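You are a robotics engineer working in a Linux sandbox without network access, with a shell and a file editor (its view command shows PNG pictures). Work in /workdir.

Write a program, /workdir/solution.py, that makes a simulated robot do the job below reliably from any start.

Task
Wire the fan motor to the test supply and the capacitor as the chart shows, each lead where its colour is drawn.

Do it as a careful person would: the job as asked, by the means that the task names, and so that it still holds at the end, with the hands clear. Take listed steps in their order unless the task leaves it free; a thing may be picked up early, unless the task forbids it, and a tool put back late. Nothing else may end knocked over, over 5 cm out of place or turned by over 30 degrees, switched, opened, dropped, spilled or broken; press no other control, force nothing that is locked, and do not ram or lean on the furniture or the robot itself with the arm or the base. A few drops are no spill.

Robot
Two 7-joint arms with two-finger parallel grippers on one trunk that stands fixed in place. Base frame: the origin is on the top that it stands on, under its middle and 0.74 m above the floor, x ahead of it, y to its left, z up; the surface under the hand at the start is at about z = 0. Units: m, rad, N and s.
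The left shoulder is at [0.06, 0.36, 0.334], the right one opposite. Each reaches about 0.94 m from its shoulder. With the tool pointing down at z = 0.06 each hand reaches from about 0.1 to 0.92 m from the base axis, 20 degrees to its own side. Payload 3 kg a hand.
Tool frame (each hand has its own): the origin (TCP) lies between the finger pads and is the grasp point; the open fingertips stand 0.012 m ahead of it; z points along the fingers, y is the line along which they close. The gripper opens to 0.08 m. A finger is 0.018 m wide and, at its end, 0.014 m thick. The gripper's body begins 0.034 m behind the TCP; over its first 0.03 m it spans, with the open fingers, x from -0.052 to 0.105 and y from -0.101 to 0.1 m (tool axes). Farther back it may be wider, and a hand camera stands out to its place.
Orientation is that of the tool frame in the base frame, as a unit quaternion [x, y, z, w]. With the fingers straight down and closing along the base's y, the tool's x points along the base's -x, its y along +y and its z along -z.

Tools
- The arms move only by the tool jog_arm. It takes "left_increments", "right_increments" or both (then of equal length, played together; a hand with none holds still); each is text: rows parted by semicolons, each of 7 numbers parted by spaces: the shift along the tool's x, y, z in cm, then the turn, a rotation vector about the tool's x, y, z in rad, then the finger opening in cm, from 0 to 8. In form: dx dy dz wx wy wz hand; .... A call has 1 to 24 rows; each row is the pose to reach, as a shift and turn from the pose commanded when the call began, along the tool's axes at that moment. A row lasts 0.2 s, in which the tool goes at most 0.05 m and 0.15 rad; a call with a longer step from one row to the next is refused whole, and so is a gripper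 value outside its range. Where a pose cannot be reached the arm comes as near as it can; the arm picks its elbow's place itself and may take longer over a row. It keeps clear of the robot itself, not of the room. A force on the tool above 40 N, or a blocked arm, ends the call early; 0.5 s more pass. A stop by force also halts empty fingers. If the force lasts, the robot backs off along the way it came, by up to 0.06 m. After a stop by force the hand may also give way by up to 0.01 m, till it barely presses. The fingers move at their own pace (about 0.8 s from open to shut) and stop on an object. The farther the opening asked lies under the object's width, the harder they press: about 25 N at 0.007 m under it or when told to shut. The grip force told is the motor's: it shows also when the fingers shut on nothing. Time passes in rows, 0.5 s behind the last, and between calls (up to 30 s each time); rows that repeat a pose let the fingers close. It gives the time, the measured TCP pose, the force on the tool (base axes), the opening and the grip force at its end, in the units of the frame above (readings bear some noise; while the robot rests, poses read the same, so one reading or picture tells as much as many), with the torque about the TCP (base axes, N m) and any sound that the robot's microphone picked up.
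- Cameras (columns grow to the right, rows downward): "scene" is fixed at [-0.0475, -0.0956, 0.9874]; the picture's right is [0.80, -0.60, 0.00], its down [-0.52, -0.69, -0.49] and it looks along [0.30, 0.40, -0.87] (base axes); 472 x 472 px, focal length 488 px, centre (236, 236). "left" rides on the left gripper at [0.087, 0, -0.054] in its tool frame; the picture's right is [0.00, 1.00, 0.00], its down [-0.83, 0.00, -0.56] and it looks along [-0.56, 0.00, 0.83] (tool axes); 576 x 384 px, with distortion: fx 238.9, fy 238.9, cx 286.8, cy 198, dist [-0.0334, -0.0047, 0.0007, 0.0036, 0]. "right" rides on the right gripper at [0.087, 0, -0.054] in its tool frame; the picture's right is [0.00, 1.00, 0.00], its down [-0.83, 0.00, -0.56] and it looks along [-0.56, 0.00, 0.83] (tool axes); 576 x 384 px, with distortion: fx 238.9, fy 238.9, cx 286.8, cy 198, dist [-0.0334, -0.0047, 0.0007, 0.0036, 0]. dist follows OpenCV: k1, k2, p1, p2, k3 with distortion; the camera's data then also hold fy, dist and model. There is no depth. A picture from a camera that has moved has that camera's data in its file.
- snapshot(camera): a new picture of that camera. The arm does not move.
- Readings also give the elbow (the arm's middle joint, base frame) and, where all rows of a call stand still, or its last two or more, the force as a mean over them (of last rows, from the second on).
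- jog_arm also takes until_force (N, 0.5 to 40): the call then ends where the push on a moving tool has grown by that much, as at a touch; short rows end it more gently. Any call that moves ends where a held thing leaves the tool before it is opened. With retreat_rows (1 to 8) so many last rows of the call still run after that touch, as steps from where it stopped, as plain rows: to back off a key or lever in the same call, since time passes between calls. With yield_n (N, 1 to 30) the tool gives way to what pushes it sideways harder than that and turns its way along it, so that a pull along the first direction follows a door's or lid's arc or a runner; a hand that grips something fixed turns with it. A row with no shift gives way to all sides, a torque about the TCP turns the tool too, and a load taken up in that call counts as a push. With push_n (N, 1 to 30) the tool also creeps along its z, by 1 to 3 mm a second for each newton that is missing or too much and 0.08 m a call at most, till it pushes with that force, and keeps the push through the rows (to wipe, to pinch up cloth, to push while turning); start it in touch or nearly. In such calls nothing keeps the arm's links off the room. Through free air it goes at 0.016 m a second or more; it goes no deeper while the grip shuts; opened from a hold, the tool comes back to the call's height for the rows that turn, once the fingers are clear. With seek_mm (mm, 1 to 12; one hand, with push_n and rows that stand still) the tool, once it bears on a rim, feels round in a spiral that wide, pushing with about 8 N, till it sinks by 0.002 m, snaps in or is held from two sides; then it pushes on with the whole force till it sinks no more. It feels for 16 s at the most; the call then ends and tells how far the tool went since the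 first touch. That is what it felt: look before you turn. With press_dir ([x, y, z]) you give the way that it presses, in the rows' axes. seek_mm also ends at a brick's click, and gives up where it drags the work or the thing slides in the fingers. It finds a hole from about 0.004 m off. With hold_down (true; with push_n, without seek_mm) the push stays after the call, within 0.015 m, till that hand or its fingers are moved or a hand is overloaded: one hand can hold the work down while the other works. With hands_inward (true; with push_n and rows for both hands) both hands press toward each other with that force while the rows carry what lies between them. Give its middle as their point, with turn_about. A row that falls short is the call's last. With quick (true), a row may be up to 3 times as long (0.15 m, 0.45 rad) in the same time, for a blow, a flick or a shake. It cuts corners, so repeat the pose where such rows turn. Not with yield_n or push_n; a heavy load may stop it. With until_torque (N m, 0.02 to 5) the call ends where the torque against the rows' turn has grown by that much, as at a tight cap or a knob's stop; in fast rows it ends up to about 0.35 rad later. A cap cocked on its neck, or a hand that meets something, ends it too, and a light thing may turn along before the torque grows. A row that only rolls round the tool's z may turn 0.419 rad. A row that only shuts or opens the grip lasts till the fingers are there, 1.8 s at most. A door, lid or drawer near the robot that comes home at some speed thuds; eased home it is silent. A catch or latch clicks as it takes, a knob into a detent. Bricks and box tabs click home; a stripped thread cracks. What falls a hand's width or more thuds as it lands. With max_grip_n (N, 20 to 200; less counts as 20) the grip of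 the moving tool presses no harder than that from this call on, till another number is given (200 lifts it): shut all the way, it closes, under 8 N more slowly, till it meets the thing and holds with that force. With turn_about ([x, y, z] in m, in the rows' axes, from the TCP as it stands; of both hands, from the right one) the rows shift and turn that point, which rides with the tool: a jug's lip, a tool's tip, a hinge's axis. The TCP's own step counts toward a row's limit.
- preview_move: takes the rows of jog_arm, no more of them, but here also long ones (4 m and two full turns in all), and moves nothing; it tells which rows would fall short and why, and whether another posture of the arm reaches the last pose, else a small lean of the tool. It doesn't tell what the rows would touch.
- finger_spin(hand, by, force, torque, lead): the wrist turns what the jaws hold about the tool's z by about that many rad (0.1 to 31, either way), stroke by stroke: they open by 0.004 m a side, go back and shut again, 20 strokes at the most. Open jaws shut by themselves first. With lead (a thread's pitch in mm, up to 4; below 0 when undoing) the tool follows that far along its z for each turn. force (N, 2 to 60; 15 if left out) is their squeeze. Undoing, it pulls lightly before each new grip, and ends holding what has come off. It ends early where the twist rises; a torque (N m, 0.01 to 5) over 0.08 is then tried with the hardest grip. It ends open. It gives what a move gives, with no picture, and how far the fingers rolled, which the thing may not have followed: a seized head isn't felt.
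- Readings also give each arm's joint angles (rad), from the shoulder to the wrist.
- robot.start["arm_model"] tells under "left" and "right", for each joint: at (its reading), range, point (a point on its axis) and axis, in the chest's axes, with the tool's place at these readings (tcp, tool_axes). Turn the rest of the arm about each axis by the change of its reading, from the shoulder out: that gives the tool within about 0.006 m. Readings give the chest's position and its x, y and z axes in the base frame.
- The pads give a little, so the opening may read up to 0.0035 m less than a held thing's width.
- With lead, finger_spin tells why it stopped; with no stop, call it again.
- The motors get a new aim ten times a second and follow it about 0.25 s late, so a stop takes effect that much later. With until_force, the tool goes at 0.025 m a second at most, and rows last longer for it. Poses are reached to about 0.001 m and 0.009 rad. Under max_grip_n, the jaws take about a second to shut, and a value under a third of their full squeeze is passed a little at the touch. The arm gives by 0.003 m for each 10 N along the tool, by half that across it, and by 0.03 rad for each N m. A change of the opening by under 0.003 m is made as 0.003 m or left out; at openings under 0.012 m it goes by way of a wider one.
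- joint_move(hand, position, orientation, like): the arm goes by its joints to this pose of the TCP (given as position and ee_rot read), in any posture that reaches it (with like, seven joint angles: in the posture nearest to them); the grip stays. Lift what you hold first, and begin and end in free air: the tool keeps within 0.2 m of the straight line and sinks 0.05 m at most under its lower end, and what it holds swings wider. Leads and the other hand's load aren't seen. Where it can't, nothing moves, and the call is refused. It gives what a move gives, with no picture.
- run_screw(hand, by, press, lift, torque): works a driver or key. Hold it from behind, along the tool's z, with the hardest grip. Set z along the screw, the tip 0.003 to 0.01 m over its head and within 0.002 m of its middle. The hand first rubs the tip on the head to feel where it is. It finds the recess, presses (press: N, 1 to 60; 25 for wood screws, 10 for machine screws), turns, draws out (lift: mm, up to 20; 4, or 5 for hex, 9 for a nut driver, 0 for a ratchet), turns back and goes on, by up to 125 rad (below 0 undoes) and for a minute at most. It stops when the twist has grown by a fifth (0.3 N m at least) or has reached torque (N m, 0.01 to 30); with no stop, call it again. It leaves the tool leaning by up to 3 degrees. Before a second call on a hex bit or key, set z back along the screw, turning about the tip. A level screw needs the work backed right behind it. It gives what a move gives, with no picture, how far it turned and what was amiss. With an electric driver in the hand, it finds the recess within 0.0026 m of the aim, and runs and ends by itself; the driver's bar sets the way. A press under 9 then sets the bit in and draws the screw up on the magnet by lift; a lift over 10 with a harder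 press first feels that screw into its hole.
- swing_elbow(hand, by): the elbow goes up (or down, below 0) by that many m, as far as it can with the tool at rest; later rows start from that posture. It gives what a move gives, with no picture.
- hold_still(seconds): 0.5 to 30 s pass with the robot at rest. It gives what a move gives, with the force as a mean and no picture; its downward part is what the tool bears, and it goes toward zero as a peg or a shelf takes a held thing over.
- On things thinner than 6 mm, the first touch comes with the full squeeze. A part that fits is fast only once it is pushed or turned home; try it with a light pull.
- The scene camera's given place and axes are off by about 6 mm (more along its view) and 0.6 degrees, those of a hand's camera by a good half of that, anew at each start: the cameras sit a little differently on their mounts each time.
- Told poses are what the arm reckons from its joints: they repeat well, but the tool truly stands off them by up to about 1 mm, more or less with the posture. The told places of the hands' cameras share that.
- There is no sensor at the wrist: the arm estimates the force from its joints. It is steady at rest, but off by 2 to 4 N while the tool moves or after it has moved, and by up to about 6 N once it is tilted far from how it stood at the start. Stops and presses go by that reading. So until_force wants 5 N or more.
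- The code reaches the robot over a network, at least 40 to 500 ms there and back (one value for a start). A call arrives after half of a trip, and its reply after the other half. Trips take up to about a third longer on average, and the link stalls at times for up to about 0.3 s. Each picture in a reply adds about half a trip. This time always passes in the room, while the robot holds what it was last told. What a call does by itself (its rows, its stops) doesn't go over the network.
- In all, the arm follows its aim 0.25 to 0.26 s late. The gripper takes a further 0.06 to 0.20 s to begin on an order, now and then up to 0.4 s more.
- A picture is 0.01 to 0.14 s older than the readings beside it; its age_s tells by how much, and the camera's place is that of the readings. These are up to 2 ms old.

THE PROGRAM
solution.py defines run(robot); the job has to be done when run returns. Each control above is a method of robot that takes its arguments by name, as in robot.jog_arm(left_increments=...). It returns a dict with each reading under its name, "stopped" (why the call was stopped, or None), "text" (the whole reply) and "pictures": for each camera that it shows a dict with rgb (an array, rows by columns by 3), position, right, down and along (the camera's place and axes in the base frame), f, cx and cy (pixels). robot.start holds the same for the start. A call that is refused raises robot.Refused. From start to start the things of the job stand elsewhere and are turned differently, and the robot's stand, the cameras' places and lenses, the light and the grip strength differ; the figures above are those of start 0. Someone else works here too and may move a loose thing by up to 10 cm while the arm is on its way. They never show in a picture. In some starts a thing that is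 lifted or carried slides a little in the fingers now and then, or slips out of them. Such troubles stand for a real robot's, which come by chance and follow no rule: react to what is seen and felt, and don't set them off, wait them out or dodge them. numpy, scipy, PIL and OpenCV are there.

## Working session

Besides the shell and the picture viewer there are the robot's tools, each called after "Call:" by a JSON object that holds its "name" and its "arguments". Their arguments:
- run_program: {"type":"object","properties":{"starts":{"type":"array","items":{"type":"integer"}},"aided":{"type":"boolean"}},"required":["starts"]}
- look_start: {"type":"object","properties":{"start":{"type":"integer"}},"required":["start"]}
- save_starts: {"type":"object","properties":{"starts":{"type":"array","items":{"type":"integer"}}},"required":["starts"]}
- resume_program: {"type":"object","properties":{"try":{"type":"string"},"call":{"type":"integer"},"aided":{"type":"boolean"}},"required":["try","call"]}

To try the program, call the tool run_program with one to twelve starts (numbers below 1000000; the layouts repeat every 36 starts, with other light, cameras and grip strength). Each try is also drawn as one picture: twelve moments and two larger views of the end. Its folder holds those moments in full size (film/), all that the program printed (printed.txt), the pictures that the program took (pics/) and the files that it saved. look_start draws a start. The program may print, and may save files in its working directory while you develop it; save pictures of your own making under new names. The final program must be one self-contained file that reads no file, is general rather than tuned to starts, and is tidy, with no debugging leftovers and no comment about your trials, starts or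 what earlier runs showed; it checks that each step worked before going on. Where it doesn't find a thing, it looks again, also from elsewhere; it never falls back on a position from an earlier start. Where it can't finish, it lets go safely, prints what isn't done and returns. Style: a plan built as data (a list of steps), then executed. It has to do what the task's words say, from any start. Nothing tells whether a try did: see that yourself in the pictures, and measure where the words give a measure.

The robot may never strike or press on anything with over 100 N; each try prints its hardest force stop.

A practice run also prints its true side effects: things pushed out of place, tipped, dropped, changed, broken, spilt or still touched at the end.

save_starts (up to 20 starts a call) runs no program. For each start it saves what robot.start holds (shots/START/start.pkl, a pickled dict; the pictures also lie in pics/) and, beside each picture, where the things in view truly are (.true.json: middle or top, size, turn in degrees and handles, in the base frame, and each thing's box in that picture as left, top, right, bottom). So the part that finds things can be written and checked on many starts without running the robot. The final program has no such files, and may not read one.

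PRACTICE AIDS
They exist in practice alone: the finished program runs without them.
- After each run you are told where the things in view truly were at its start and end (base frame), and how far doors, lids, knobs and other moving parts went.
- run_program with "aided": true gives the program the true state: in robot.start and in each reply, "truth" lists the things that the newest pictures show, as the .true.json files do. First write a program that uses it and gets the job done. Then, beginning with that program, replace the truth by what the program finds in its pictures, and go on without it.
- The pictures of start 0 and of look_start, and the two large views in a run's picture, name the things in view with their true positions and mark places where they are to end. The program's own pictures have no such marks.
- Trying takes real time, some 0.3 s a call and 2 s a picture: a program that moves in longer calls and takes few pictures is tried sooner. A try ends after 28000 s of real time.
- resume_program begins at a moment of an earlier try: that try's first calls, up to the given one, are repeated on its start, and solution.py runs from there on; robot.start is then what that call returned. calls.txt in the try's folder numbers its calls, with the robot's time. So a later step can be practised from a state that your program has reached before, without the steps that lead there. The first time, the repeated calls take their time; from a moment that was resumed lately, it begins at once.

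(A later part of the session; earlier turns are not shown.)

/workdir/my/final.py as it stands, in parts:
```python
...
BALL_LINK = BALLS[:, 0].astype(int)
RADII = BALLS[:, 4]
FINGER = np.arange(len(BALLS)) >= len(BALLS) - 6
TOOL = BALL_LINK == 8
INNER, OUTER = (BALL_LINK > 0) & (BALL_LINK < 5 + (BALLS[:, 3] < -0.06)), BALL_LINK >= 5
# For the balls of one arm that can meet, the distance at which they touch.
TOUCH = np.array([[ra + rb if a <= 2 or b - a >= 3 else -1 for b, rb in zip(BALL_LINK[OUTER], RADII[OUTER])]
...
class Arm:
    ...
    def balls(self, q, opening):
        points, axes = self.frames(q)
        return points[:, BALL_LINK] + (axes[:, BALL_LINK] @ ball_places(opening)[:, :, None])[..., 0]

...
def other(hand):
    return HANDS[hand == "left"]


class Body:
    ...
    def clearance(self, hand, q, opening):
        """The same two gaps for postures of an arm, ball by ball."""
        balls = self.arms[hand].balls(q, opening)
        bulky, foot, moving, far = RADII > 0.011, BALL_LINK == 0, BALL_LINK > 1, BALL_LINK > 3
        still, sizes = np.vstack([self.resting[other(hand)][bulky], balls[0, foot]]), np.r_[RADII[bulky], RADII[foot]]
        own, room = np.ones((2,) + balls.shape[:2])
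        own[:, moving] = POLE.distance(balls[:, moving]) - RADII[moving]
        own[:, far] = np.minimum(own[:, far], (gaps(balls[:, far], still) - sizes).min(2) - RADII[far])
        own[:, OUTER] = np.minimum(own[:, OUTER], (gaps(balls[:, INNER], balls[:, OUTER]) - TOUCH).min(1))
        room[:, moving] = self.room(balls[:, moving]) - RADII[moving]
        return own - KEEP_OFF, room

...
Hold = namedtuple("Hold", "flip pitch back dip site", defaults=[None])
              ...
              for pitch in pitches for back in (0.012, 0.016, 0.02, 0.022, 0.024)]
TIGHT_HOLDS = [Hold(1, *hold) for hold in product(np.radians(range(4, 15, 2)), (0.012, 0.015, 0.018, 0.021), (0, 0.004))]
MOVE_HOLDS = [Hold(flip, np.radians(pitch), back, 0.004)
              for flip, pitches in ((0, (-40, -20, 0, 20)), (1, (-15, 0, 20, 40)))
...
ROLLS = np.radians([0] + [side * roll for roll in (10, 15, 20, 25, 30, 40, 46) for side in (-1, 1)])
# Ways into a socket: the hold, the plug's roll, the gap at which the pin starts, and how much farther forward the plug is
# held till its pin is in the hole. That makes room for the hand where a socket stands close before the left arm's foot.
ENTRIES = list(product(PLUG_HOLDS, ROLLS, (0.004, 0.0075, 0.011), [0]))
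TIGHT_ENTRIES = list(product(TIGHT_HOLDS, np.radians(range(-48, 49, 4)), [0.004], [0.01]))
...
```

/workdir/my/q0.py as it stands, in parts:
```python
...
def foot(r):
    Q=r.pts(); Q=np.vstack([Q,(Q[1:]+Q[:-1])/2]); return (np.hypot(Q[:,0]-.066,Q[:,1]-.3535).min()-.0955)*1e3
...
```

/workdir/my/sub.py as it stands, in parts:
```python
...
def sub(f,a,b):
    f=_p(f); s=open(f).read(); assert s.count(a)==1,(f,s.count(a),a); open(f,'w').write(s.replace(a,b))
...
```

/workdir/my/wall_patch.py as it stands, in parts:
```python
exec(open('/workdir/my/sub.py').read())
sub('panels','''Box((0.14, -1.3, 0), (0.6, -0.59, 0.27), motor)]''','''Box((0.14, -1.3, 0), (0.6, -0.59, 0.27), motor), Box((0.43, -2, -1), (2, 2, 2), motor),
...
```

```bash
cd /workdir && cat src/task.py
```

```text
# ---------------------------------------------------------------- the job

Step = namedtuple("Step", "action socket")
TRIES = 8
STILL = np.zeros((8, 3))
RESTING = 0.006  # how far short of home a plug rests under a light push
PATIENCE = 3000  # seconds after which nothing new is begun


class Job:
    def __init__(self, robot):
        self.body = Body(robot)
        self.bench = Bench(self.body)
        self.planner = Planner(self.body, self.bench)
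        self.held, self.leading, self.tries = None, False, 0
        self.offset = np.zeros(3)

    def aim(self, way):
        """Looks at what is to be taken from close by; gives the pose that takes it."""
        bench, hold, (colour, spot, _, _) = self.bench, way.hold, way.plug
        view = bench.picture(way.hand)
        bench.note(way.hand, view)
        if hold.site:
            expected = np.r_[place(spot, np.array([hold.site]))[0, :2], spot[2] + hold.site[2]]
            found, sure = fit_cable(view, colour_maps(view)[colour], expected)
        else:
            expected = spot
            yaws = spot[2] + np.arange(-3, 4) * 0.12
            found, sure = fit_plug(view, colour_maps(view), colour, middle_of(spot)[:2], yaws, 0.014)
            bench.set_clutter(min(bench.plugs(colour), key=lambda seen: norm(seen.spot[:2] - found[:2]), default=None))
        print("DBG aim", ((found - expected) * [1000, 1000, 57]).round(1), round(sure, 2))
        if sure < 0.45:
            bench.loose = [plug for plug in bench.loose if plug is not way.plug]
            raise Trouble(f"the {colour} lead is not where it was")
        (position, axes), spin = way.poses[1], turn(2, found[2] - expected[2])
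        return lying(found)[0] + spin @ (position - lying(expected)[0]), spin @ axes

    def take(self, route):
        """Takes a plug or its cable off the bench."""
        body, bench, way = self.body, self.bench, route.take
        hand, colour = way.hand, way.plug.colour
        bench.set_clutter()
        body.go(hand, route.path[0])
        body.grip(hand, way.opening)
        pose = self.aim(way)
        above = shifted(pose, 0.35 * (way.poses[0][0] - way.poses[1][0]))
        own, room = body.tool_clearance([above, pose], way.opening)
        if min(own.min(), room.min()) < -0.002:
            raise Trouble(f"there is no room to take the {colour} lead")
        bench.taken += 1
        if body.glide(hand, above):
            body.glide(hand, pose, step=0.005, until_force=12)
        self.offset = (body.pose(hand)[0] - pose[0]) @ pose[1]
        if norm(self.offset) > 0.0045:
            print("DBG down", (self.offset * 1000).round(1), body.state[hand + "_ft_force"], body.state["stopped"])
            body.glide(hand, way.poses[0], until_force=30)
            raise Trouble(f"the fingers did not get down to the {colour} lead")
        body.grip(hand, 0)
        self.held = route
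        DEBUG(self, "grip")
        self.check_grip()

    def holding(self):
        way = self.held.take
        width = self.body.width(way.hand)
        return 0.001 < width < 0.007 if way.hold.site else 0.0105 < width < 0.0185

    def check_grip(self):
        if not self.holding():
            print("DBG width", self.body.width(self.held.take.hand))
            raise Trouble(f"the fingers do not hold the {self.held.take.plug.colour} lead")

    def carry(self, path):
        self.body.sweep(self.held.take.hand, path, 18)
        self.check_grip()

    def release(self, *away):
        hand = self.held.take.hand
        self.body.grip(hand, AJAR)
        self.held = None
        self.body.glide(hand, *away, until_force=25)

    def lay(self, way):
        """Lays what is held on the bench, and looks how it came to lie."""
        bench, plug = self.bench, self.held.take.plug
        if self.body.glide(way.hand, between(*way.poses, 0.7)):
            self.body.glide(way.hand, between(*way.poses, 0.98), step=0.005, until_force=10)
        bench.moved[plug.colour] = way.plug.spot, self.leading
        bench.loose = [known for known in bench.loose if known is not plug] + [way.plug]
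        self.release(way.poses[0])
        bench.note(way.hand, bench.picture(way.hand))

    def bear(self, shifts, force, **options):
        """Pushes the held plug toward the panel, while the hand makes small shifts."""
        body, hand = self.body, self.held.take.hand
        pose = body.pose(hand)
        poses = [shifted(pose, shift) for shift in shifts]
        body.jog(hand, poses, push_n=force, press_dir=(EX @ pose[1]).tolist(), **options)
        DEBUG(self, f"press{force}")

    def press(self, shifts, force, **options):
        """Pushes only a plug that has not yet snapped in."""
        if not self.body.snapped:
            self.bear(shifts, force, **options)

    def shove(self, hand, step, force):
        """Adds to a full push for a moment; a stop at the robot's force limit is no knock here."""
        body = self.body
        if not body.snapped:
            kept, body.knocks = (body.knocks, body.wary), 0
            body.glide(hand, shifted(body.pose(hand), 0.006 * EX), step=step, until_force=force)
            body.knocks, body.wary = kept
            DEBUG(self, f"pressS{force}")

    def find_hole(self, hand, before, home, up):
        """Feels for the hole with a light push, if need be a little lower and higher; tells whether the pin sank in."""
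        body = self.body
        for rise in (0, -0.006, 0.005):
            starts = [shifted(before, rise * up - back * EX) for back in (0, 0.004, -0.002)]
            if any(body.glide(hand, start, step=0.005, until_force=14) for start in starts):
                self.check_grip()
                DEBUG(self, "before")
                self.press(STILL[:3], 12, seek_mm=4)
                short = (home[0] - body.pose(hand)[0])[0]
                if body.snapped or "sank" in (body.state["stopped"] or "") or short < 0.009:
                    return short > -0.004
                self.pull_out(hand, before)
        return False

    def pull_out(self, hand, before):
        body = self.body
        for _ in range(2):
            pose = body.pose(hand)
            body.jog(hand, [shifted(pose, (before[0] - pose[0]) * EX * i / 8) for i in range(1, 9)])

    def lever(self, hand, home, up):
        """A plug that sits askew in the fingers jams in the hole's mouth; it is levered straight till it slides on."""
        body = self.body
        jammed = body.pose(hand)[0]
        sense = -1 if (jammed - home[0]) @ up > 0 else 1
        steps, gone = 2 + round(abs((jammed - home[0]) @ up) / 0.002), 0
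        for way in [sense] * steps + [-sense] * (steps + 3):
            if -way * up @ body.state[hand + "_ft_force"] < 16:
                self.press(STILL[:6] + 0.002 * way * up, 14)
                gone += way
            if body.pose(hand)[0][0] > max(jammed[0] + 0.003, home[0][0] - 0.008):
                return
        self.press(STILL[:6] - 0.002 * gone * up, 14)

    def push_home(self, hand, home, up):
        """Pushes till the plug snaps in: steadily, then harder, then with a wiggle. A grip that slides is renewed."""
        def jammed(short):
            offset = self.body.pose(hand)[0] - home[0]
            return offset[0] < -short or abs(offset @ up) > 0.0035

        phases = np.linspace(0, 2 * PI, 21)[1:, None]
        wiggle = 0.0012 * (np.sin(phases) * up + np.sin(2 * phases) * np.cross(up, EX))
        for short, harder in ((0.008, (0.0003, 8)), (0.002, (0.0015, 14))):
            self.press(STILL, 28)
            if jammed(short):
                self.lever(hand, home, up)
            self.press(STILL, 28)
            deep = not jammed(0.009)
            for push in (partial(self.shove, hand, *harder), partial(self.press, wiggle, 30)):
                push()
                if not self.body.snapped and self.body.pose(hand)[0][0] > home[0][0] - 0.0015:
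                    if not deep:
                        return
                    self.regrip(hand, home)

    def regrip(self, hand, home):
        """Takes a new grip on a plug whose pin rests in the hole, just short of home."""
        body = self.body
        body.glide(hand, shifted(body.pose(hand), -0.001 * EX))
        body.grip(hand, AJAR)
        body.glide(hand, shifted(body.pose(hand), (home[0] - body.pose(hand)[0] - RESTING) * EX), step=0.005)
        body.grip(hand, 0)
        DEBUG(self, "pressR")
        self.check_grip()

    def shift_grip(self, hand, ahead, home, up):
        """Moves a grip that is too far ahead for the last push back along the plug, once the hole bears the pin."""
        def depth():
            return PIN - ahead + (self.body.pose(hand)[0] - home[0])[0]

        if ahead < 0.001:
            return True
        if depth() < 0.008:
            self.lever(hand, shifted(home, (ahead - 0.002) * EX), up)
        if depth() < 0.0065:
            return False
        self.regrip(hand, shifted(self.body.pose(hand), (RESTING - ahead) * EX))
        return True

    def push_in(self, socket, way):
        """Seats the held plug and lets go of it."""
        body, hand = self.body, way.hand
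        gate, before, home = (shifted(pose, pose[1] @ self.offset) for pose in way.poses)
        up, body.snapped = held_frame(home, way.hold)[1][:, 2], False
        DEBUG(self, home)
        ahead = (self.bench.mouth(socket) - held_frame(way.poses[2], way.hold)[0])[0]
        if self.find_hole(hand, before, shifted(home, ahead * EX), up) and self.shift_grip(hand, ahead, home, up):
            self.push_home(hand, home, up)
            if not body.snapped:
                self.pull_out(hand, before)
            if not self.holding():
                self.regrip(hand, home)
                self.push_home(hand, home, up)
        if not body.snapped:
            self.pull_out(hand, before)
            body.glide(hand, before, gate, step=0.005, until_force=20)
            raise Trouble(f"the plug did not snap into {socket}")
        self.bench.seated.add(socket)
        self.bear(STILL[:6], 15)
        body.glide(hand, shifted(body.pose(hand), -0.002 * EX))
        DEBUG(self, "pressE")
        self.release(withdrawn(body.pose(hand), 0.012), shifted(body.pose(hand), gate[0] - before[0] - 0.008 * EX))
        body.glide(hand, shifted(body.pose(hand), 0.05 * EZ))

    def let_go(self):
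        """Lays what the hand still holds back where it came from, or else on what is under it."""
        body, (way, _, path, _) = self.body, self.held
        try:
            self.check_grip()
            passed = norm(body.arms[way.hand].pose(path)[0] - body.pose(way.hand)[0]).argmin()
            self.carry(path[max(passed, 1):0:-1])
            self.lay(way)
        except Trouble:
            pose = body.pose(way.hand)
            if self.holding():
                body.glide(way.hand, shifted(pose, (0.02 - pose[0][2]) * EZ), step=0.005, until_force=10)
            self.release(shifted(pose, max(0.075 - pose[0][2], 0) * EZ))

    def move(self, route, socket=None):
        """Takes a plug along a route; a pose at which that goes wrong is shunned from then on."""
        bench, plug = self.bench, route.take.plug
        at_stake, self.leading = route.take, bench.leads_the_way(plug)
        try:
            self.take(route)
            at_stake = route.put
            if route.put.via:
                bench.loose = [known for known in bench.loose if known.colour != plug.colour]
                bench.moved.pop(plug.colour, None)
            self.carry(route.path[1:])
            if route.put.plug:
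                self.lay(route.put)
            else:
                self.push_in(socket, route.put)
        except Trouble:
            self.planner.failures.append(at_stake.poses[-1])
            if self.held:
                self.let_go()
            raise

    def loose_plugs(self, socket):
        """The plugs that may go into a socket, the one that should first."""
        return sorted(self.bench.search(self.bench.chart[socket]), key=self.bench.leads_the_way, reverse=True)

    def put_aside(self, socket):
        """Gets this socket's lead off the strip before the panels, where another lead is to be laid out first."""
        plugs = self.loose_plugs(socket)
        face = self.bench.panels[MOTOR, 0]
        clear = all(plug.spot[0] > face - 0.02 and (plug.cable[:, 0] > face - 0.08).all() for plug in plugs)
        if clear or self.bench.partner(socket) in self.bench.seated:
            return True
        routes = (self.planner.route_aside(plug, PANEL_OF[self.bench.partner(socket)]) for plug in plugs)
        route = next(filter(None, routes), None)
        if route:
            self.move(route)
        return True

    def routes(self, socket, puts):
        """What can be done toward seating a plug, the most direct first. After some tries either plug will do."""
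        bench, planner, partner = self.bench, self.planner, self.bench.partner(socket)
        plugs = self.loose_plugs(socket)
        fit = [plug for plug in plugs if partner in bench.seated or bench.leads_the_way(plug) or self.tries > 4]
        yield from (planner.route_to_socket(plug, puts) for plug in fit)
        yield from (planner.route_to_stage(plug, puts) for plug in fit)
        self.tries += 2  # the last resorts use up more tries
        yield from (planner.route_aside(plug, PANEL_OF[partner]) for plug in plugs if partner not in bench.seated)
        yield from (planner.route_to_stage(plug, puts) for plug in plugs[len(fit):])

    def plug_in(self, socket):
        """Seats a plug of the charted colour; one that lies awkwardly is first moved into the open."""
        bench = self.bench
        if PANEL_OF[socket] != MOTOR and bench.partner(socket) not in bench.seated:
            return True
        puts = self.planner.ways_to_socket(socket)
        if not puts:
            print(f"no hand can get at {socket}")
            return True
        route = next(filter(None, self.routes(socket, puts)), None)
        if not route:
            bench.taken += 1
            raise Trouble(f"there is no way to take the {bench.chart[socket]} lead to {socket}")
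        self.move(route, socket)
        return socket in bench.seated

    def work_off(self, step):
        self.planner.failures, self.tries = [], 0
        while self.tries < TRIES and step.socket not in self.bench.seated and self.body.state["time_s"] < PATIENCE:
            self.tries += 1
            try:
                if step.action(self, step.socket):
                    return
            except Trouble as why:
                print(why)

    def stand_clear(self):
        with suppress(Trouble, Stuck):
            if self.held:
                self.let_go()
        for hand in HANDS:
            with suppress(Trouble, Stuck):
                self.body.park(hand)


def make_plan(bench):
    """Lead by lead, the motor's end first; of two leads on one side the later one is put aside before."""
    plan = []
    for first, second in (("LINK", "START"), ("COMMON", "MAIN")):
        plan.append(Step(Job.put_aside, second))
        plan += [Step(Job.plug_in, end) for socket in (first, second) for end in (socket, bench.partner(socket))]
    return plan


def run(robot):
    job = Job(robot)
    bench = job.bench
    try:
        bench.survey()
        bench.read_chart()
        DEBUG(job, "survey")
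        for _ in range(2):
            for step in make_plan(bench):
                job.work_off(step)
            bench.inspect()
            if bench.seated == set(NAMES):
                break
    except (Trouble, Stuck) as why:
        print(why)
    job.stand_clear()
    DEBUG(job, "end")
    missing = [socket for socket in NAMES if socket not in bench.seated]
    print("Not wired: " + ", ".join(missing) if missing else "All four leads are plugged in as the chart shows.")
```

```bash
cd /workdir && cat src/bench.py; cat my/build.py; cat my/sub.py
```

```text
# ---------------------------------------------------------------- looking round

CAMERA = np.array([0.087, 0, -0.054])
CAMERA_DROP = np.radians(56)  # how far the camera looks down when the fingers point straight down
# Where the panels, the chart and the walls may stand, until they are found.
PANEL_AREA = [Box((0.2, 0.12, 0), (0.45, 0.76, 0.135)),
              Box((0, 0.17, -0.07), (0.3, 0.71, 0), (0.36, 0, 0.14), turn(1, -np.radians(68))),
              Box((-2, 0.98, 0), (2, 2, 2)), Box((0.64, -2, -1), (2, 2, 2)), Box((-2, 0.85, -1), (-0.23, 2, 2)),
              Box((0.15, -0.9, 0), (0.9, -0.08, 0.15)), Box((0.35, -0.9, 0), (0.9, -0.05, 0.27))]
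# Places from which to look for the sockets, and where to aim.
SOCKET_VIEWS = (((0.05, 0.68, 0.18), (0.25, 0.58, 0.04)), ((0.06, 0.6, 0.15), (0.25, 0.53, 0.04)),
                ((0.11, 0.13, 0.2), (0.25, 0.25, 0.04)), ((0.08, 0.16, 0.16), (0.25, 0.27, 0.04)),
                ((0.02, 0.72, 0.14), (0.25, 0.64, 0.04)), ((0.1, 0.08, 0.15), (0.25, 0.22, 0.04)),
                ((0.03, 0.57, 0.2), (0.25, 0.5, 0.04)))
SPOTS = grid(np.arange(-0.08, 0.6, 0.025), np.arange(-0.14, 1.0, 0.025), [HALF])
TETHER = 0.31  # how far apart the boots of a lead's plugs may be taken

# A loose plug: its spot (x, y, yaw), spots along its cable, and how often a lead had been taken when it was seen.
Plug = namedtuple("Plug", "colour spot cable seen")


def camera_pose(eye, yaw, drop, roll=0.0):
    """The tool's pose that puts its camera at the eye, looking along yaw and down by drop."""
    axes = turn(2, yaw) @ turn(1, drop) @ turn(0, roll) @ turn(1, -CAMERA_DROP) @ DOWN
    return eye - axes @ CAMERA, axes


def poses_to_see(eye, target):
    """Tool poses that show the target from about the eye, the truest first."""
    outward = np.sign(eye[1] - 0.36)
    poses = []
    for shift in np.array([(0, 0, 0), (0, 0, 2), (0, 2, 0), (0, 3, 3), (-3, 3, 5)]) * [0.01, 0.01 * outward, 0.01]:
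        place_of_eye = np.add(eye, shift)
        x, y, z = unit(target - place_of_eye)
        poses += [camera_pose(place_of_eye, np.arctan2(y, x), np.arcsin(-z) + tip, roll)
                  for tip in (0, 0.2, -0.2) for roll in (0, 0.3, -0.3)]
    return poses


def in_sight(pose, points):
    """How well a hand's camera shows points on the bench, from 0 to 1, if nothing stands between."""
    eye = pose[0] + pose[1] @ CAMERA
    ahead, side, up = ((points - eye) @ pose[1] @ DOWN @ turn(1, CAMERA_DROP)).T
    framed = (np.abs(side) < 1.05 * ahead) & (up > -0.68 * ahead) & (up < 0.25 * ahead)
    return framed * ramp(norm(points - eye), 0.5, 0.2) * ramp(unit(eye - points)[:, 2], 0.55, 0.9)


def lying(spot):
    """The frame of a plug on the bench: at the front of its body, x along the pin."""
    return np.r_[spot[:2], HALF], turn(2, spot[2])


class Bench:
    """What is known of the bench, and the ways to find out more."""

    def __init__(self, body):
        self.body = body
        self.mounts = {hand: np.zeros(6) for hand in HANDS}
        self.views = [(hand, View(body.state["pictures"][hand])) for hand in HANDS]
        self.sightings = []
        self.panels = None
        self.chart = None
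        self.loose = []
        self.taken = 0
        self.moved = {}
        self.seated = set()
        self.outlooks = []
        body.furniture = PANEL_AREA

    def mouth(self, socket):
        return socket_places(self.panels)[NAMES.index(socket)]

    def partner(self, socket):
        """The socket at the other end of the same lead."""
        return next(name for name in NAMES if name != socket and self.chart[name] == self.chart[socket])

    def anchor(self, colour):
        """The boot of the plug of this colour that is already seated, if there is one."""
        return next((self.mouth(s) - (BODY + BOOT) * EX for s in self.seated if self.chart[s] == colour), None)

    def plugs(self, colour):
        return [plug for plug in self.loose if plug.colour == colour]

    def due(self, colour):
        """How many plugs of a colour must still lie loose."""
        return 2 - sum(self.chart[socket] == colour for socket in self.seated)

    def leads_the_way(self, plug):
        """Whether this is the plug for the motor: the one from which its lead, as first found, curls to the left."""
        mates = [mate.spot for mate in self.plugs(plug.colour) if mate is not plug]
        if plug.colour not in self.moved:
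            return (np.reshape(mates or plug.cable, (-1, 3)) - plug.spot).sum(0) @ heading(plug.spot[2] + PI / 2) > 0
        spot, leading = self.moved[plug.colour]
        return leading == (norm((plug.spot - spot)[:2]) < min([norm((mate - spot)[:2]) for mate in mates] or [0.08]))

    def set_clutter(self, target=None):
        """Counts all plugs but the target as obstacles."""
        self.body.clutter = (
            [Box((-BODY - BOOT - 0.01, -0.008, -0.008), (0, 0.008, 0.008), self.mouth(socket), round_about=0)
             for socket in self.seated]
            + [Box((-BODY - BOOT / 2, -HALF, -HALF), (0, HALF, HALF), *lying(plug.spot))
               for plug in self.loose if plug is not target])

    def picture(self, hand):
        return View(self.body.robot.snapshot(camera=hand)["pictures"][hand], self.mounts[hand])

    def look(self, hand, poses):
        """A picture from the first of the poses that the hand can get to, or None."""
        body = self.body
        body.park(other(hand))
        own, room = body.tool_clearance(poses, body.width(hand))
        choices = (body.postures(hand, poses[i]) for i in np.flatnonzero((own > 0.014) & (room > 0.012))[:40])
        for q in islice(filter(len, choices), 4):
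            try:
                body.go(hand, q[(body.effort(hand, q) + body.strain(hand, q)).argmin()])
                return self.picture(hand)
            except Trouble as why:
                print(why)
        return None

    def survey(self):
        """Finds the sockets, and with their help how the cameras sit on the hands."""
        body, rings, pads = self.body, np.zeros((0, 3)), []
        for hand in HANDS:
            body.grip(hand, 0.03)
        body.park("right")
        pads += self.pads("right", self.picture("right"))
        for count, (eye, target) in enumerate(SOCKET_VIEWS, 1):
            view = self.look("left", poses_to_see(eye, target))
            if view is None:
                continue
            self.views.append(("left", view))
            pads += self.pads("left", view)
            rings = np.vstack([rings] + [ring[0] for ring in find_rings(view, (0.15, 0.08), (0.36, 0.8))])
            if count < 4 or len(rings) < 4:
                continue
            panels = match_panels(rings)[0]
            for _ in range(3):
                sockets = [(hand, view, *seen) for hand, view in self.views[2:] for seen in sight_sockets(view, panels)]
                panels, mounts = adjust(sockets + pads, panels)
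            if np.bincount([PANEL[seen[2]] for seen in sockets], minlength=3).min() >= 3:
                self.panels, self.mounts, body.furniture = panels, mounts, furniture(panels)
                for hand, view in self.views:
                    view.correct(mounts[hand])
                return
        raise Trouble("the sockets were not found")

    def pads(self, hand, view):
        return [(hand, view, *seen) for seen in sight_pads(view, *self.body.pose(hand), self.body.width(hand))]

    def read_chart(self):
        origin, axes = easel_frame(self.panels)
        dots = origin + 0.18 * axes[:, 0]
        for shift in ((-0.24, 0, 0.08), (-0.2, -0.05, 0.14), (-0.2, 0.05, 0.14), (-0.26, -0.08, 0.0)):
            view = self.look("left", poses_to_see(dots + shift, dots + 0.04 * EZ))
            self.chart = view and read_chart(view, self.panels)
            if self.chart:
                return
        raise Trouble("the chart could not be read")

    def hidden(self, hand, view, points):
        """Which points lie behind furniture, seated plugs or the robot."""
        body = self.body
        balls = np.vstack([body.arms[hand].balls(body.joints(hand), body.width(hand))[0], body.resting[other(hand)]])
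        radii = np.tile(RADII + 0.003 * FINGER, 2)
        keep = norm(balls - view.position) > radii + 0.025
        offsets, rays = balls[keep] - view.position, unit(points - view.position)
        along = np.clip(rays @ offsets.T, 0, norm(points - view.position)[:, None])
        behind = (norm(offsets - along[..., None] * rays[:, None]) < radii[keep]).any(1)
        seated = [Box((-BODY - BOOT, -HALF, -HALF), (0, HALF, HALF), self.mouth(socket)) for socket in self.seated]
        screens = body.furniture + POLE_BASE + [POLE] + seated
        return behind | np.any([box.hides(view.position, points) for box in screens], 0)

    def note(self, hand, view, least=0.65):
        """Takes note of the loose plugs in a picture; tells how well it shows each spot of the bench."""
        def hidden(points):
            return self.hidden(hand, view, points) | (norm(points - view.position) > 0.5)

        def shown(points):
            return in_sight(self.body.pose(hand), points) * ~hidden(points)

        maps, loose = colour_maps(view), []
        for colour in filter(self.due, COLOURS):
            known = self.plugs(colour)
            for spot, _ in find_plugs(view, maps, colour, hidden, least)[:self.due(colour)]:
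                cable = trace_cable(view, maps[colour], spot)
                for same in [plug for plug in known if norm(middle_of(plug.spot) - middle_of(spot)) < 0.02]:
                    known = [plug for plug in known if plug is not same]
                    if same.seen == self.taken and len(same.cable) > len(cable) + 2:
                        cable = same.cable
                loose.append(Plug(colour, spot, cable, self.taken))
            known = [plug for plug in known if shown(middle_of(plug.spot)[None])[0] < 0.2]
            loose += known[:self.due(colour) - sum(plug.colour == colour for plug in loose)]
        self.loose = loose
        self.set_clutter()
        return shown(SPOTS)

    def inspect(self):
        """Looks at the sockets again; one that shows no plug of its colour is no longer counted as wired."""
        matches = {}
        for eye, target in SOCKET_VIEWS:
            near = [socket for socket in self.seated
                    if norm(self.mouth(socket) - target) < 0.2 and matches.get(socket, 0) < 0.4]
            view = near and self.look("left", poses_to_see(eye, target))
            for socket in near if view else ():
                points = self.mouth(socket) + grid(np.linspace(-0.024, -0.006, 4), (-0.003, 0.003), [HALF + 0.001])
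                values = view.sample(colour_maps(view)[self.chart[socket]], points - 0.001 * EZ)
                values = values[~self.hidden("left", view, points)]
                if len(values) > 4 and np.isfinite(values).all():
                    matches[socket] = max(matches.get(socket, 0), values.mean())
        print("DBG inspect", {k: round(float(v), 2) for k, v in matches.items()})
        self.seated -= {socket for socket, match in matches.items() if match < 0.15}

    def list_outlooks(self):
        """Poses from which the left hand can look down on the bench, with what each of them shows."""
        foot = self.body.arms["left"].shoulder * [1, 1, 0]
        screens = self.body.furniture + POLE_BASE + [POLE, Box((-0.07, -0.07, 0), (0.07, 0.07, 0.4), foot)]
        for eye in grid(np.arange(0.02, 0.5, 0.09), np.arange(0, 0.95, 0.09), (0.2, 0.3)):
            clear = ~np.any([box.hides(eye, SPOTS) for box in screens], 0)
            poses = [camera_pose(eye, yaw, drop) for yaw in np.arange(8) * PI / 4 for drop in (1.15, 1.55)]
            own, room = self.body.tool_clearance(poses, 0.03)
            roomy = np.flatnonzero((own > 0.03) & (room > 0.02))
            self.outlooks += [(poses[i], in_sight(poses[i], SPOTS) * clear) for i in roomy]

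    def likely_spots(self, colour):
        """Where plugs of a colour may lie: where they were, at the ends of their cables, and beside their panel."""
        known, anchor = self.plugs(colour), self.anchor(colour)
        hints = [self.mouth(socket) * [1, 1.5, 1] - 0.22 * EY for socket in NAMES
                 if self.chart[socket] == colour and PANEL_OF[socket] != MOTOR]
        hints += [plug.spot for plug in known if plug.seen != self.taken]
        if anchor is None:
            hints += [plug.cable[-1] - 0.06 * heading(plug.cable[-1, 2]) for plug in known if len(plug.cable) > 15]
            hints += self.moved.get(colour, ())[:1]
        weight = 0.03 + np.exp(-gaps(SPOTS[:, :2], np.array(hints)[:, :2]) ** 2 / 0.015).sum(1)
        return weight if anchor is None else weight * (norm(SPOTS - anchor) < TETHER + 0.1)

    def search(self, colour):
        """The loose plugs of a colour as they lie now. Looks where they most likely are, from a new place each time."""
        def fresh():
            return [plug for plug in self.plugs(colour) if plug.seen == self.taken]

        if not self.outlooks:
            self.list_outlooks()
        outlooks, unseen = self.outlooks, np.ones(len(SPOTS))
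        for count in range(10):
            enough = any(count >= (2 if self.leads_the_way(plug) else 6) for plug in fresh())
            if enough or len(fresh()) == self.due(colour):
                break
            weight = self.likely_spots(colour) * unseen
            outlooks = sorted(outlooks, key=lambda outlook: -outlook[1] @ weight)
            view = self.look("left", [pose for pose, _ in outlooks])
            if view is None:
                break
            outlooks = [(pose, shows) for pose, shows in outlooks
                        if norm(pose[0] + pose[1] @ CAMERA - view.position) > 0.04]
            unseen *= 1 - 0.9 * ramp(self.note("left", view, 0.65 if count < 4 else 0.55), 0, 0.4)
        if not fresh():
            raise Trouble(f"no loose {colour} plug was found")
        return fresh()
import re,ast,sys
HEAD='''"""Wires the fan motor to the test supply and the capacitor as the chart shows.

The hand cameras find the sockets, read the chart and find the loose plugs. A plan of steps then seats the plugs one by
one. Each is taken, carried on a route that lays its lead clear of the robot, and pushed in until it snaps.
"""
'''
raw=''.join(open(f'/workdir/src/{f}.py').read() for f in ('core','motion','vision','leads','panels','bench','plan','task'))
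s=''.join(l for l in raw.splitlines(True) if 'DBG' not in l and 'DEBUG(' not in l)
s=HEAD+s; ast.parse(s); open('/workdir/my/final.py','w').write(s); print(len(s.splitlines()),'lines; longest',max(map(len,s.splitlines())))
if sys.argv[1:]==['dev']: open('/workdir/solution.py','w').write(HEAD+raw+open('/workdir/my/debug.py').read())
if sys.argv[1:]==['final']: open('/workdir/solution.py','w').write(s)
def _p(f): return '/workdir/'+(f if '.' in f else f'src/{f}.py')
def sub(f,a,b):
    f=_p(f); s=open(f).read(); assert s.count(a)==1,(f,s.count(a),a); open(f,'w').write(s.replace(a,b))
def cut(f,a,b,new):
    f=_p(f); s=open(f).read(); i=s.index(a); j=s.index(b,i); open(f,'w').write(s[:i]+new+s[j:])
```

```bash
cd /workdir && cat > /tmp/e.py <<'EOF'
exec(open('/workdir/my/sub.py').read())
sub('core',"TOOL = BALL_LINK == 8\n","TOOL = BALL_LINK == 8\nSHOULDER_END = np.isin(BALL_LINK, (1, 2)) & (RADII == 0.056)\n")
sub('motion',"""        still, sizes = np.vstack([self.resting[other(hand)][bulky], balls[0, foot]]), np.r_[RADII[bulky], RADII[foot]]
""","""        still = np.vstack([self.resting[other(hand)][bulky], balls[0, foot]])
        sizes = np.r_[(RADII + 0.025 * SHOULDER_END)[bulky], RADII[foot]]
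""")
sub('plan',"""TIGHT_HOLDS = [Hold(1, *hold) for hold in product(np.radians(range(4, 15, 2)), (0.012, 0.015, 0.018, 0.021), (0, 0.004))]
""","""TIGHT_HOLDS = [Hold(1, np.radians(pitch), back, dip)
               for pitch in range(4, 15, 2) for back in (0.012, 0.015, 0.018, 0.021) for dip in (0, 0.004)]
""")
sub('plan',"""# Ways into a socket: the hold, the plug's roll, the gap at which the pin starts, and how much farther forward the plug is
# held till its pin is in the hole. That makes room for the hand where a socket stands close before the left arm's foot.
""","""# Ways into a socket: the hold, the plug's roll, the gap at which the pin starts, and how much farther forward the plug
# is held till its pin is in the hole. That makes room for the hand where a socket stands close to the left arm's foot.
""")
EOF
python /tmp/e.py && python my/build.py dev && cat my/q0.py my/q4.py && cat my/t30.py && cat my/lg2.sh
```

```text
1865 lines; longest 120
# rod model for any offset, driven by planner routes or free frames
exec(open('/workdir/my/t30.py').read().split("def best")[0]); P=builtins.print
import copy,types
RD=types.ModuleType('RD'); sys.modules['RD']=RD
exec(open('/workdir/my/rod.py').read().replace('<geom type="cylinder" size=".1 .1" pos=".06 .36 .1"/>','<geom type="cylinder" size=".0935 .0775" pos=".066 .3535 .0775"/><geom type="cylinder" size=".06 .15" pos=".06 .36 .2"/>'),RD.__dict__)
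K=dict(L=.339,EI=1.45e-4,tw=1.5,end=10,yld=.5,N=20)
def scene(n,seated=(),curves=()):
    ox,oy=OFFS[n]
    b=lambda x0,x1,y0,y1,z0,z1:f'<geom type="box" pos="{(x0+x1)/2+ox} {(y0+y1)/2+oy} {(z0+z1)/2}" size="{(x1-x0)/2} {(y1-y0)/2} {(z1-z0)/2}"/>'
    s=''
    for y0,y1,x1,h in((.176,.274,.288,.086),(.405,.575,.288,.086),(.59,.7,.338,.126)):
        s+=b(.2605,x1,y0,y1,0,.036)+b(.2605,x1,y0,y1,.048,h)+b(.2605,x1,y0,y0+.012,0,h)+b(.2605,x1,y1-.012,y1,0,h)+b(.2605,.4,y0,y1,0,.004)
    s+=f'<geom type="cylinder" size=".02 .06" pos="{.312+ox} {.225+oy} .06"/><geom type="cylinder" size=".057 .04" pos="0 0 .04"/>'+b(.3,.39,.465,.555,0,.125)+b(.34,.35,.41,.47,.08,.09)
    for y in seated: s+=b(.232,.26,y-.0065,y+.0065,.0355,.0485)+f'<geom type="capsule" size=".003" fromto="{.22+ox} {y+oy} .042 {.232+ox} {y+oy} .042"/>'
    for C in curves:
        for a,c in zip(C,C[1:]): s+='<geom type="capsule" size=".002" fromto="%f %f %f %f %f %f"/>'%(*a,*c)
    return s
def yawof(A): return np.arctan2(A[1,0],A[0,0])
def foot(r):
    Q=r.pts(); Q=np.vstack([Q,(Q[1:]+Q[:-1])/2]); return (np.hypot(Q[:,0]-.066,Q[:,1]-.3535).min()-.0955)*1e3
def route_frames(j,route):
    arm=j.body.arms[route.take.hand]
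    return [held_frame(p,route.take.hold) for p in [arm.pose(q) for q in route.path[1:]]+route.put.poses[1:]]
def drive(r,i,frames,v=.06):
    r=copy.deepcopy(r); p,A=r.pose(i); R0=turn(2,yawof(A)).T@A; X=turn(0,np.round(np.arctan2(R0[2,1],R0[1,1])/(PI/2))*PI/2)
    r.move(i,*[(p,B@X) for p,B in frames],v=v); r.step(1); return r
def F(txt,origin):
    out=[]
    for w in txt.split():
        a,b=w.split('/'); a=np.array(a.split(','),float)/100; b=np.radians(np.r_[np.array(b.split(','),float),0,0])
        out.append((a+np.r_[origin,0],turn(2,b[0])@turn(1,b[1])@turn(0,b[2])))
    return out
def plot3(items,n,cols=6):
    ims=[]; k=520; ox,oy=OFFS[n]
    for name,Ps in items:
        im=np.full((240,215,3),255,np.uint8); T=lambda Q:np.c_[(.57-Q[:,1])*k,(.36-Q[:,0])*k].astype(np.int32); S=lambda Q:np.c_[(.57-Q[:,1])*k,237-Q[:,2]*k].astype(np.int32)
        for c,r_ in(((.066,.3535),.0935),((.312+ox,.225+oy),.02)): cv2.circle(im,tuple(T(np.array([c]))[0].tolist()),int(r_*k),(170,170,170),1)
        for y0,y1 in((.176,.274),(.405,.575)): cv2.rectangle(im,*[tuple(p) for p in T(np.array([(.26+ox,y0+oy),(.288+ox,y1+oy)])).tolist()],(190,190,190),-1)
        im[165:]=240
        for j,Q in enumerate(Ps):
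            for G in (T,S): cv2.polylines(im,[G(Q)],False,[(0,0,255),(160,160,160),(0,190,220),(255,120,0)][j],1,cv2.LINE_AA)
        cv2.putText(im,name,(3,10),0,.35,(0,0,0),1); im[:,-1]=im[-1]=0; ims.append(im)
    sheet(ims,cols)
KK=(dict(yld=.22),dict(yld=.26),dict(yld=.31),dict(tw=1.2,yld=.3,w=.012,mp=.005),dict(EI=2.5e-4,yld=.28),dict(EI=2.5e-4,yld=.34,tw=1.))
exec(open('/workdir/my/q0.py').read())
# q4.py n SOCKET seated spot holds via...  : cost of eased route, and its worst node
def st(txt): return tuple((*(np.array(w.split('/')[0].split(','),float)/100),float(w.split('/')[1])) for w in txt.split())
def put_way(j,s,hand,hold,roll,gap=.004,nod=0):
    seat=j.bench.mouth(s),turn(0,np.radians(roll)); A=turn(1,np.radians(nod))@seat[1]
    before=grasp((seat[0]-gap*EX-PIN*A[:,0],A),hold)
    return j.planner.way(hand,hold,None,[shifted(before,.035*EZ),before,grasp(seat,hold)],AJAR,0)
def show(fr): return ' '.join('%.0f,%.0f,%.0f/%.0f,%.0f,%.0f'%(*p*100,*Rotation.from_matrix(A).as_euler('ZYX',degrees=True)) for p,A in fr)
def one(a):
    n,s,seated,spot,h,v=a; j=fake_job(n); b=j.bench; b.seated=set(seated); H=Plug(CHART[s],np.array(spot),np.zeros((0,3)),0); b.loose=[H]; b.set_clutter(H); pl=j.planner
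    hand={'l':'left','r':'right'}[h[0]]; f,pitch,roll,back,*nod=map(float,h[1:].split('/')); hold=Hold(int(f),np.radians(pitch),back/1e3,.004)
    puts=put_way(j,s,hand,hold,roll,.004,*nod); takes=pl.ways_to_plug(H,[(hand,hold)],SKEWS)
    if not(puts and takes): return f'{h} {v}: put {len(puts)} take {len(takes)}'
    r=pl.join(min(takes,key=lambda w:w.costs.min()),puts[0]._replace(via=F(v,b.panels[PANEL_OF[s]]))); body=j.body
    with body.alone(hand): own,room=body.clearance(hand,r.path,.013)
    fr=[held_frame(body.arms[hand].pose(q),hold) for q in r.path]; fr=[(p-np.r_[b.panels[PANEL_OF[s]],0],A) for p,A in fr]
    w=lambda g:'%.0f@%d:L%d'%(g.min()*1e3,g.min(1).argmin(),BALL_LINK[g.min(0).argmin()]); sl=np.minimum(r.path-body.arms[hand].range[:,0],body.arms[hand].range[:,1]-r.path); sd=np.abs(np.diff(r.path,axis=0)); lw=pl.leeway(H,hold)(*body.arms[hand].pose(r.path[2:-1]))
    return f'{h} {v}: cost {r.cost:.0f} n{len(fr)} own {w(own)} room {w(room[2:])} lee {lw.min()*1e3:.0f}@{lw.min(1).argmin()+2} slack {sl.min():.2f}@{sl.min(1).argmin()}:j{sl.min(0).argmin()+1} stride {sd.max():.2f}@{sd.max(1).argmax()}'+(''.join('\n    '+show([f])+'  '+' '.join('%.2f'%x for x in q) for f,q in zip(fr[-int(os.environ['V'])::2],r.path[-int(os.environ['V'])::2])) if os.environ.get('V') else '')+' q2min %.2f'%np.abs(r.path[-16:,1]).min()
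if __name__=='__main__':
    n,s,seated,spot,holds,*V=sys.argv[1:]; spot=np.array(spot.split(','),float)*[1,1,PI/180]
    with Pool(2) as p:
        for o in p.imap(one,[(int(n),s,[x for x in seated.split(',') if x],spot,h,v) for v in V for h in holds.split(',')]): P(o.replace('-4.5,-52,43/90 -4.5,-45,33/90',''))
exec(open('/workdir/my/dev.py').read())
from multiprocessing import Pool
import builtins
def print(*a): pass
def desc(r): 
    h=r.take.hold; roll=np.degrees(Rotation.from_matrix(held_frame(r.put.poses[-1],h)[1]).as_rotvec()[0])
    return f"{r.take.hand[0]}{h.flip}/{np.degrees(h.pitch):.0f}"+(f"/{roll:.0f}" if not r.put.plug else '')+('c' if h.site else 's' if r.take.opening==WIDE else '')+f":{r.cost:.0f}"
def best(j,H,s):
    pl=j.planner; puts=pl.ways_to_socket(s)
    if not puts: return 'NOPUT'
    r=pl.route_to_socket(H,puts)
    if r: return desc(r)
    r=pl.route_to_stage(H,puts); return 'STAGE '+desc(r) if r else 'NONE'
def one(n):
    j=fake_job(n); b=j.bench; pl=j.planner; out=[]; t=time.time(); hd=lambda s:sorted(b.plugs(CHART[s]),key=b.leads_the_way,reverse=True)
    for pair in (('LINK','START'),('COMMON','MAIN')):
        P=hd(pair[1])
        if P and min(p.spot[0] for p in P)<b.panels[1,0]-.02:
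            r=next(filter(None,(pl.route_aside(x,PANEL_OF[b.partner(pair[1])]) for x in P)),None); out.append('aside '+(desc(r) if r else 'NONE'))
            if r: H=r.put.plug; b.loose=[p for p in b.loose if p.colour!=H.colour]+[H,H._replace(spot=H.spot-.25*heading(H.spot[2]))]; b.moved[H.colour]=H.spot,True
        for s in pair:
            P=hd(s)
            if len(P)==2: out.append(f"{s[:3]} {best(j,P[0],s)}")
            b.loose=[p for p in b.loose if p.colour!=CHART[s]]; b.seated|={s,b.partner(s)}
    return f'{n} '+' | '.join(out)+f' {time.time()-t:.0f}s'
if __name__=='__main__':
    with Pool(2) as p:
        for o in p.imap(one,[int(a) for a in sys.argv[1:]] or range(36)): builtins.print(o,flush=True)
#!/bin/bash
# very compact log
for d in /workdir/runs/$1; do echo "== $d"; grep -v "DBG   route\|DBG sweep.*None$\|DBG refused\|swing off\|^panels\|DBG note\|DBG aim\|inspect" $d/log.txt | sed 's/DBG //;s/stopped in row//;s/(\(left\|right\) hand): the force on the tool//;s/the commanded.*//;s/inhand//;s/  */ /g;s/ )\?: it sank.*/ sank/;s/ d\?)\?: the force on.*//;s/ w 0.012[0-9]//;s/ tilt 90//;s/ t [0-9]*\.[0-9]$//;s/-> socket/S/' | cut -c1-${2:-110} | awk '/^GO|^the|^end|^noway/{printf "\n%s", $0; next}{printf " |%s", $0}'; echo; done
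```

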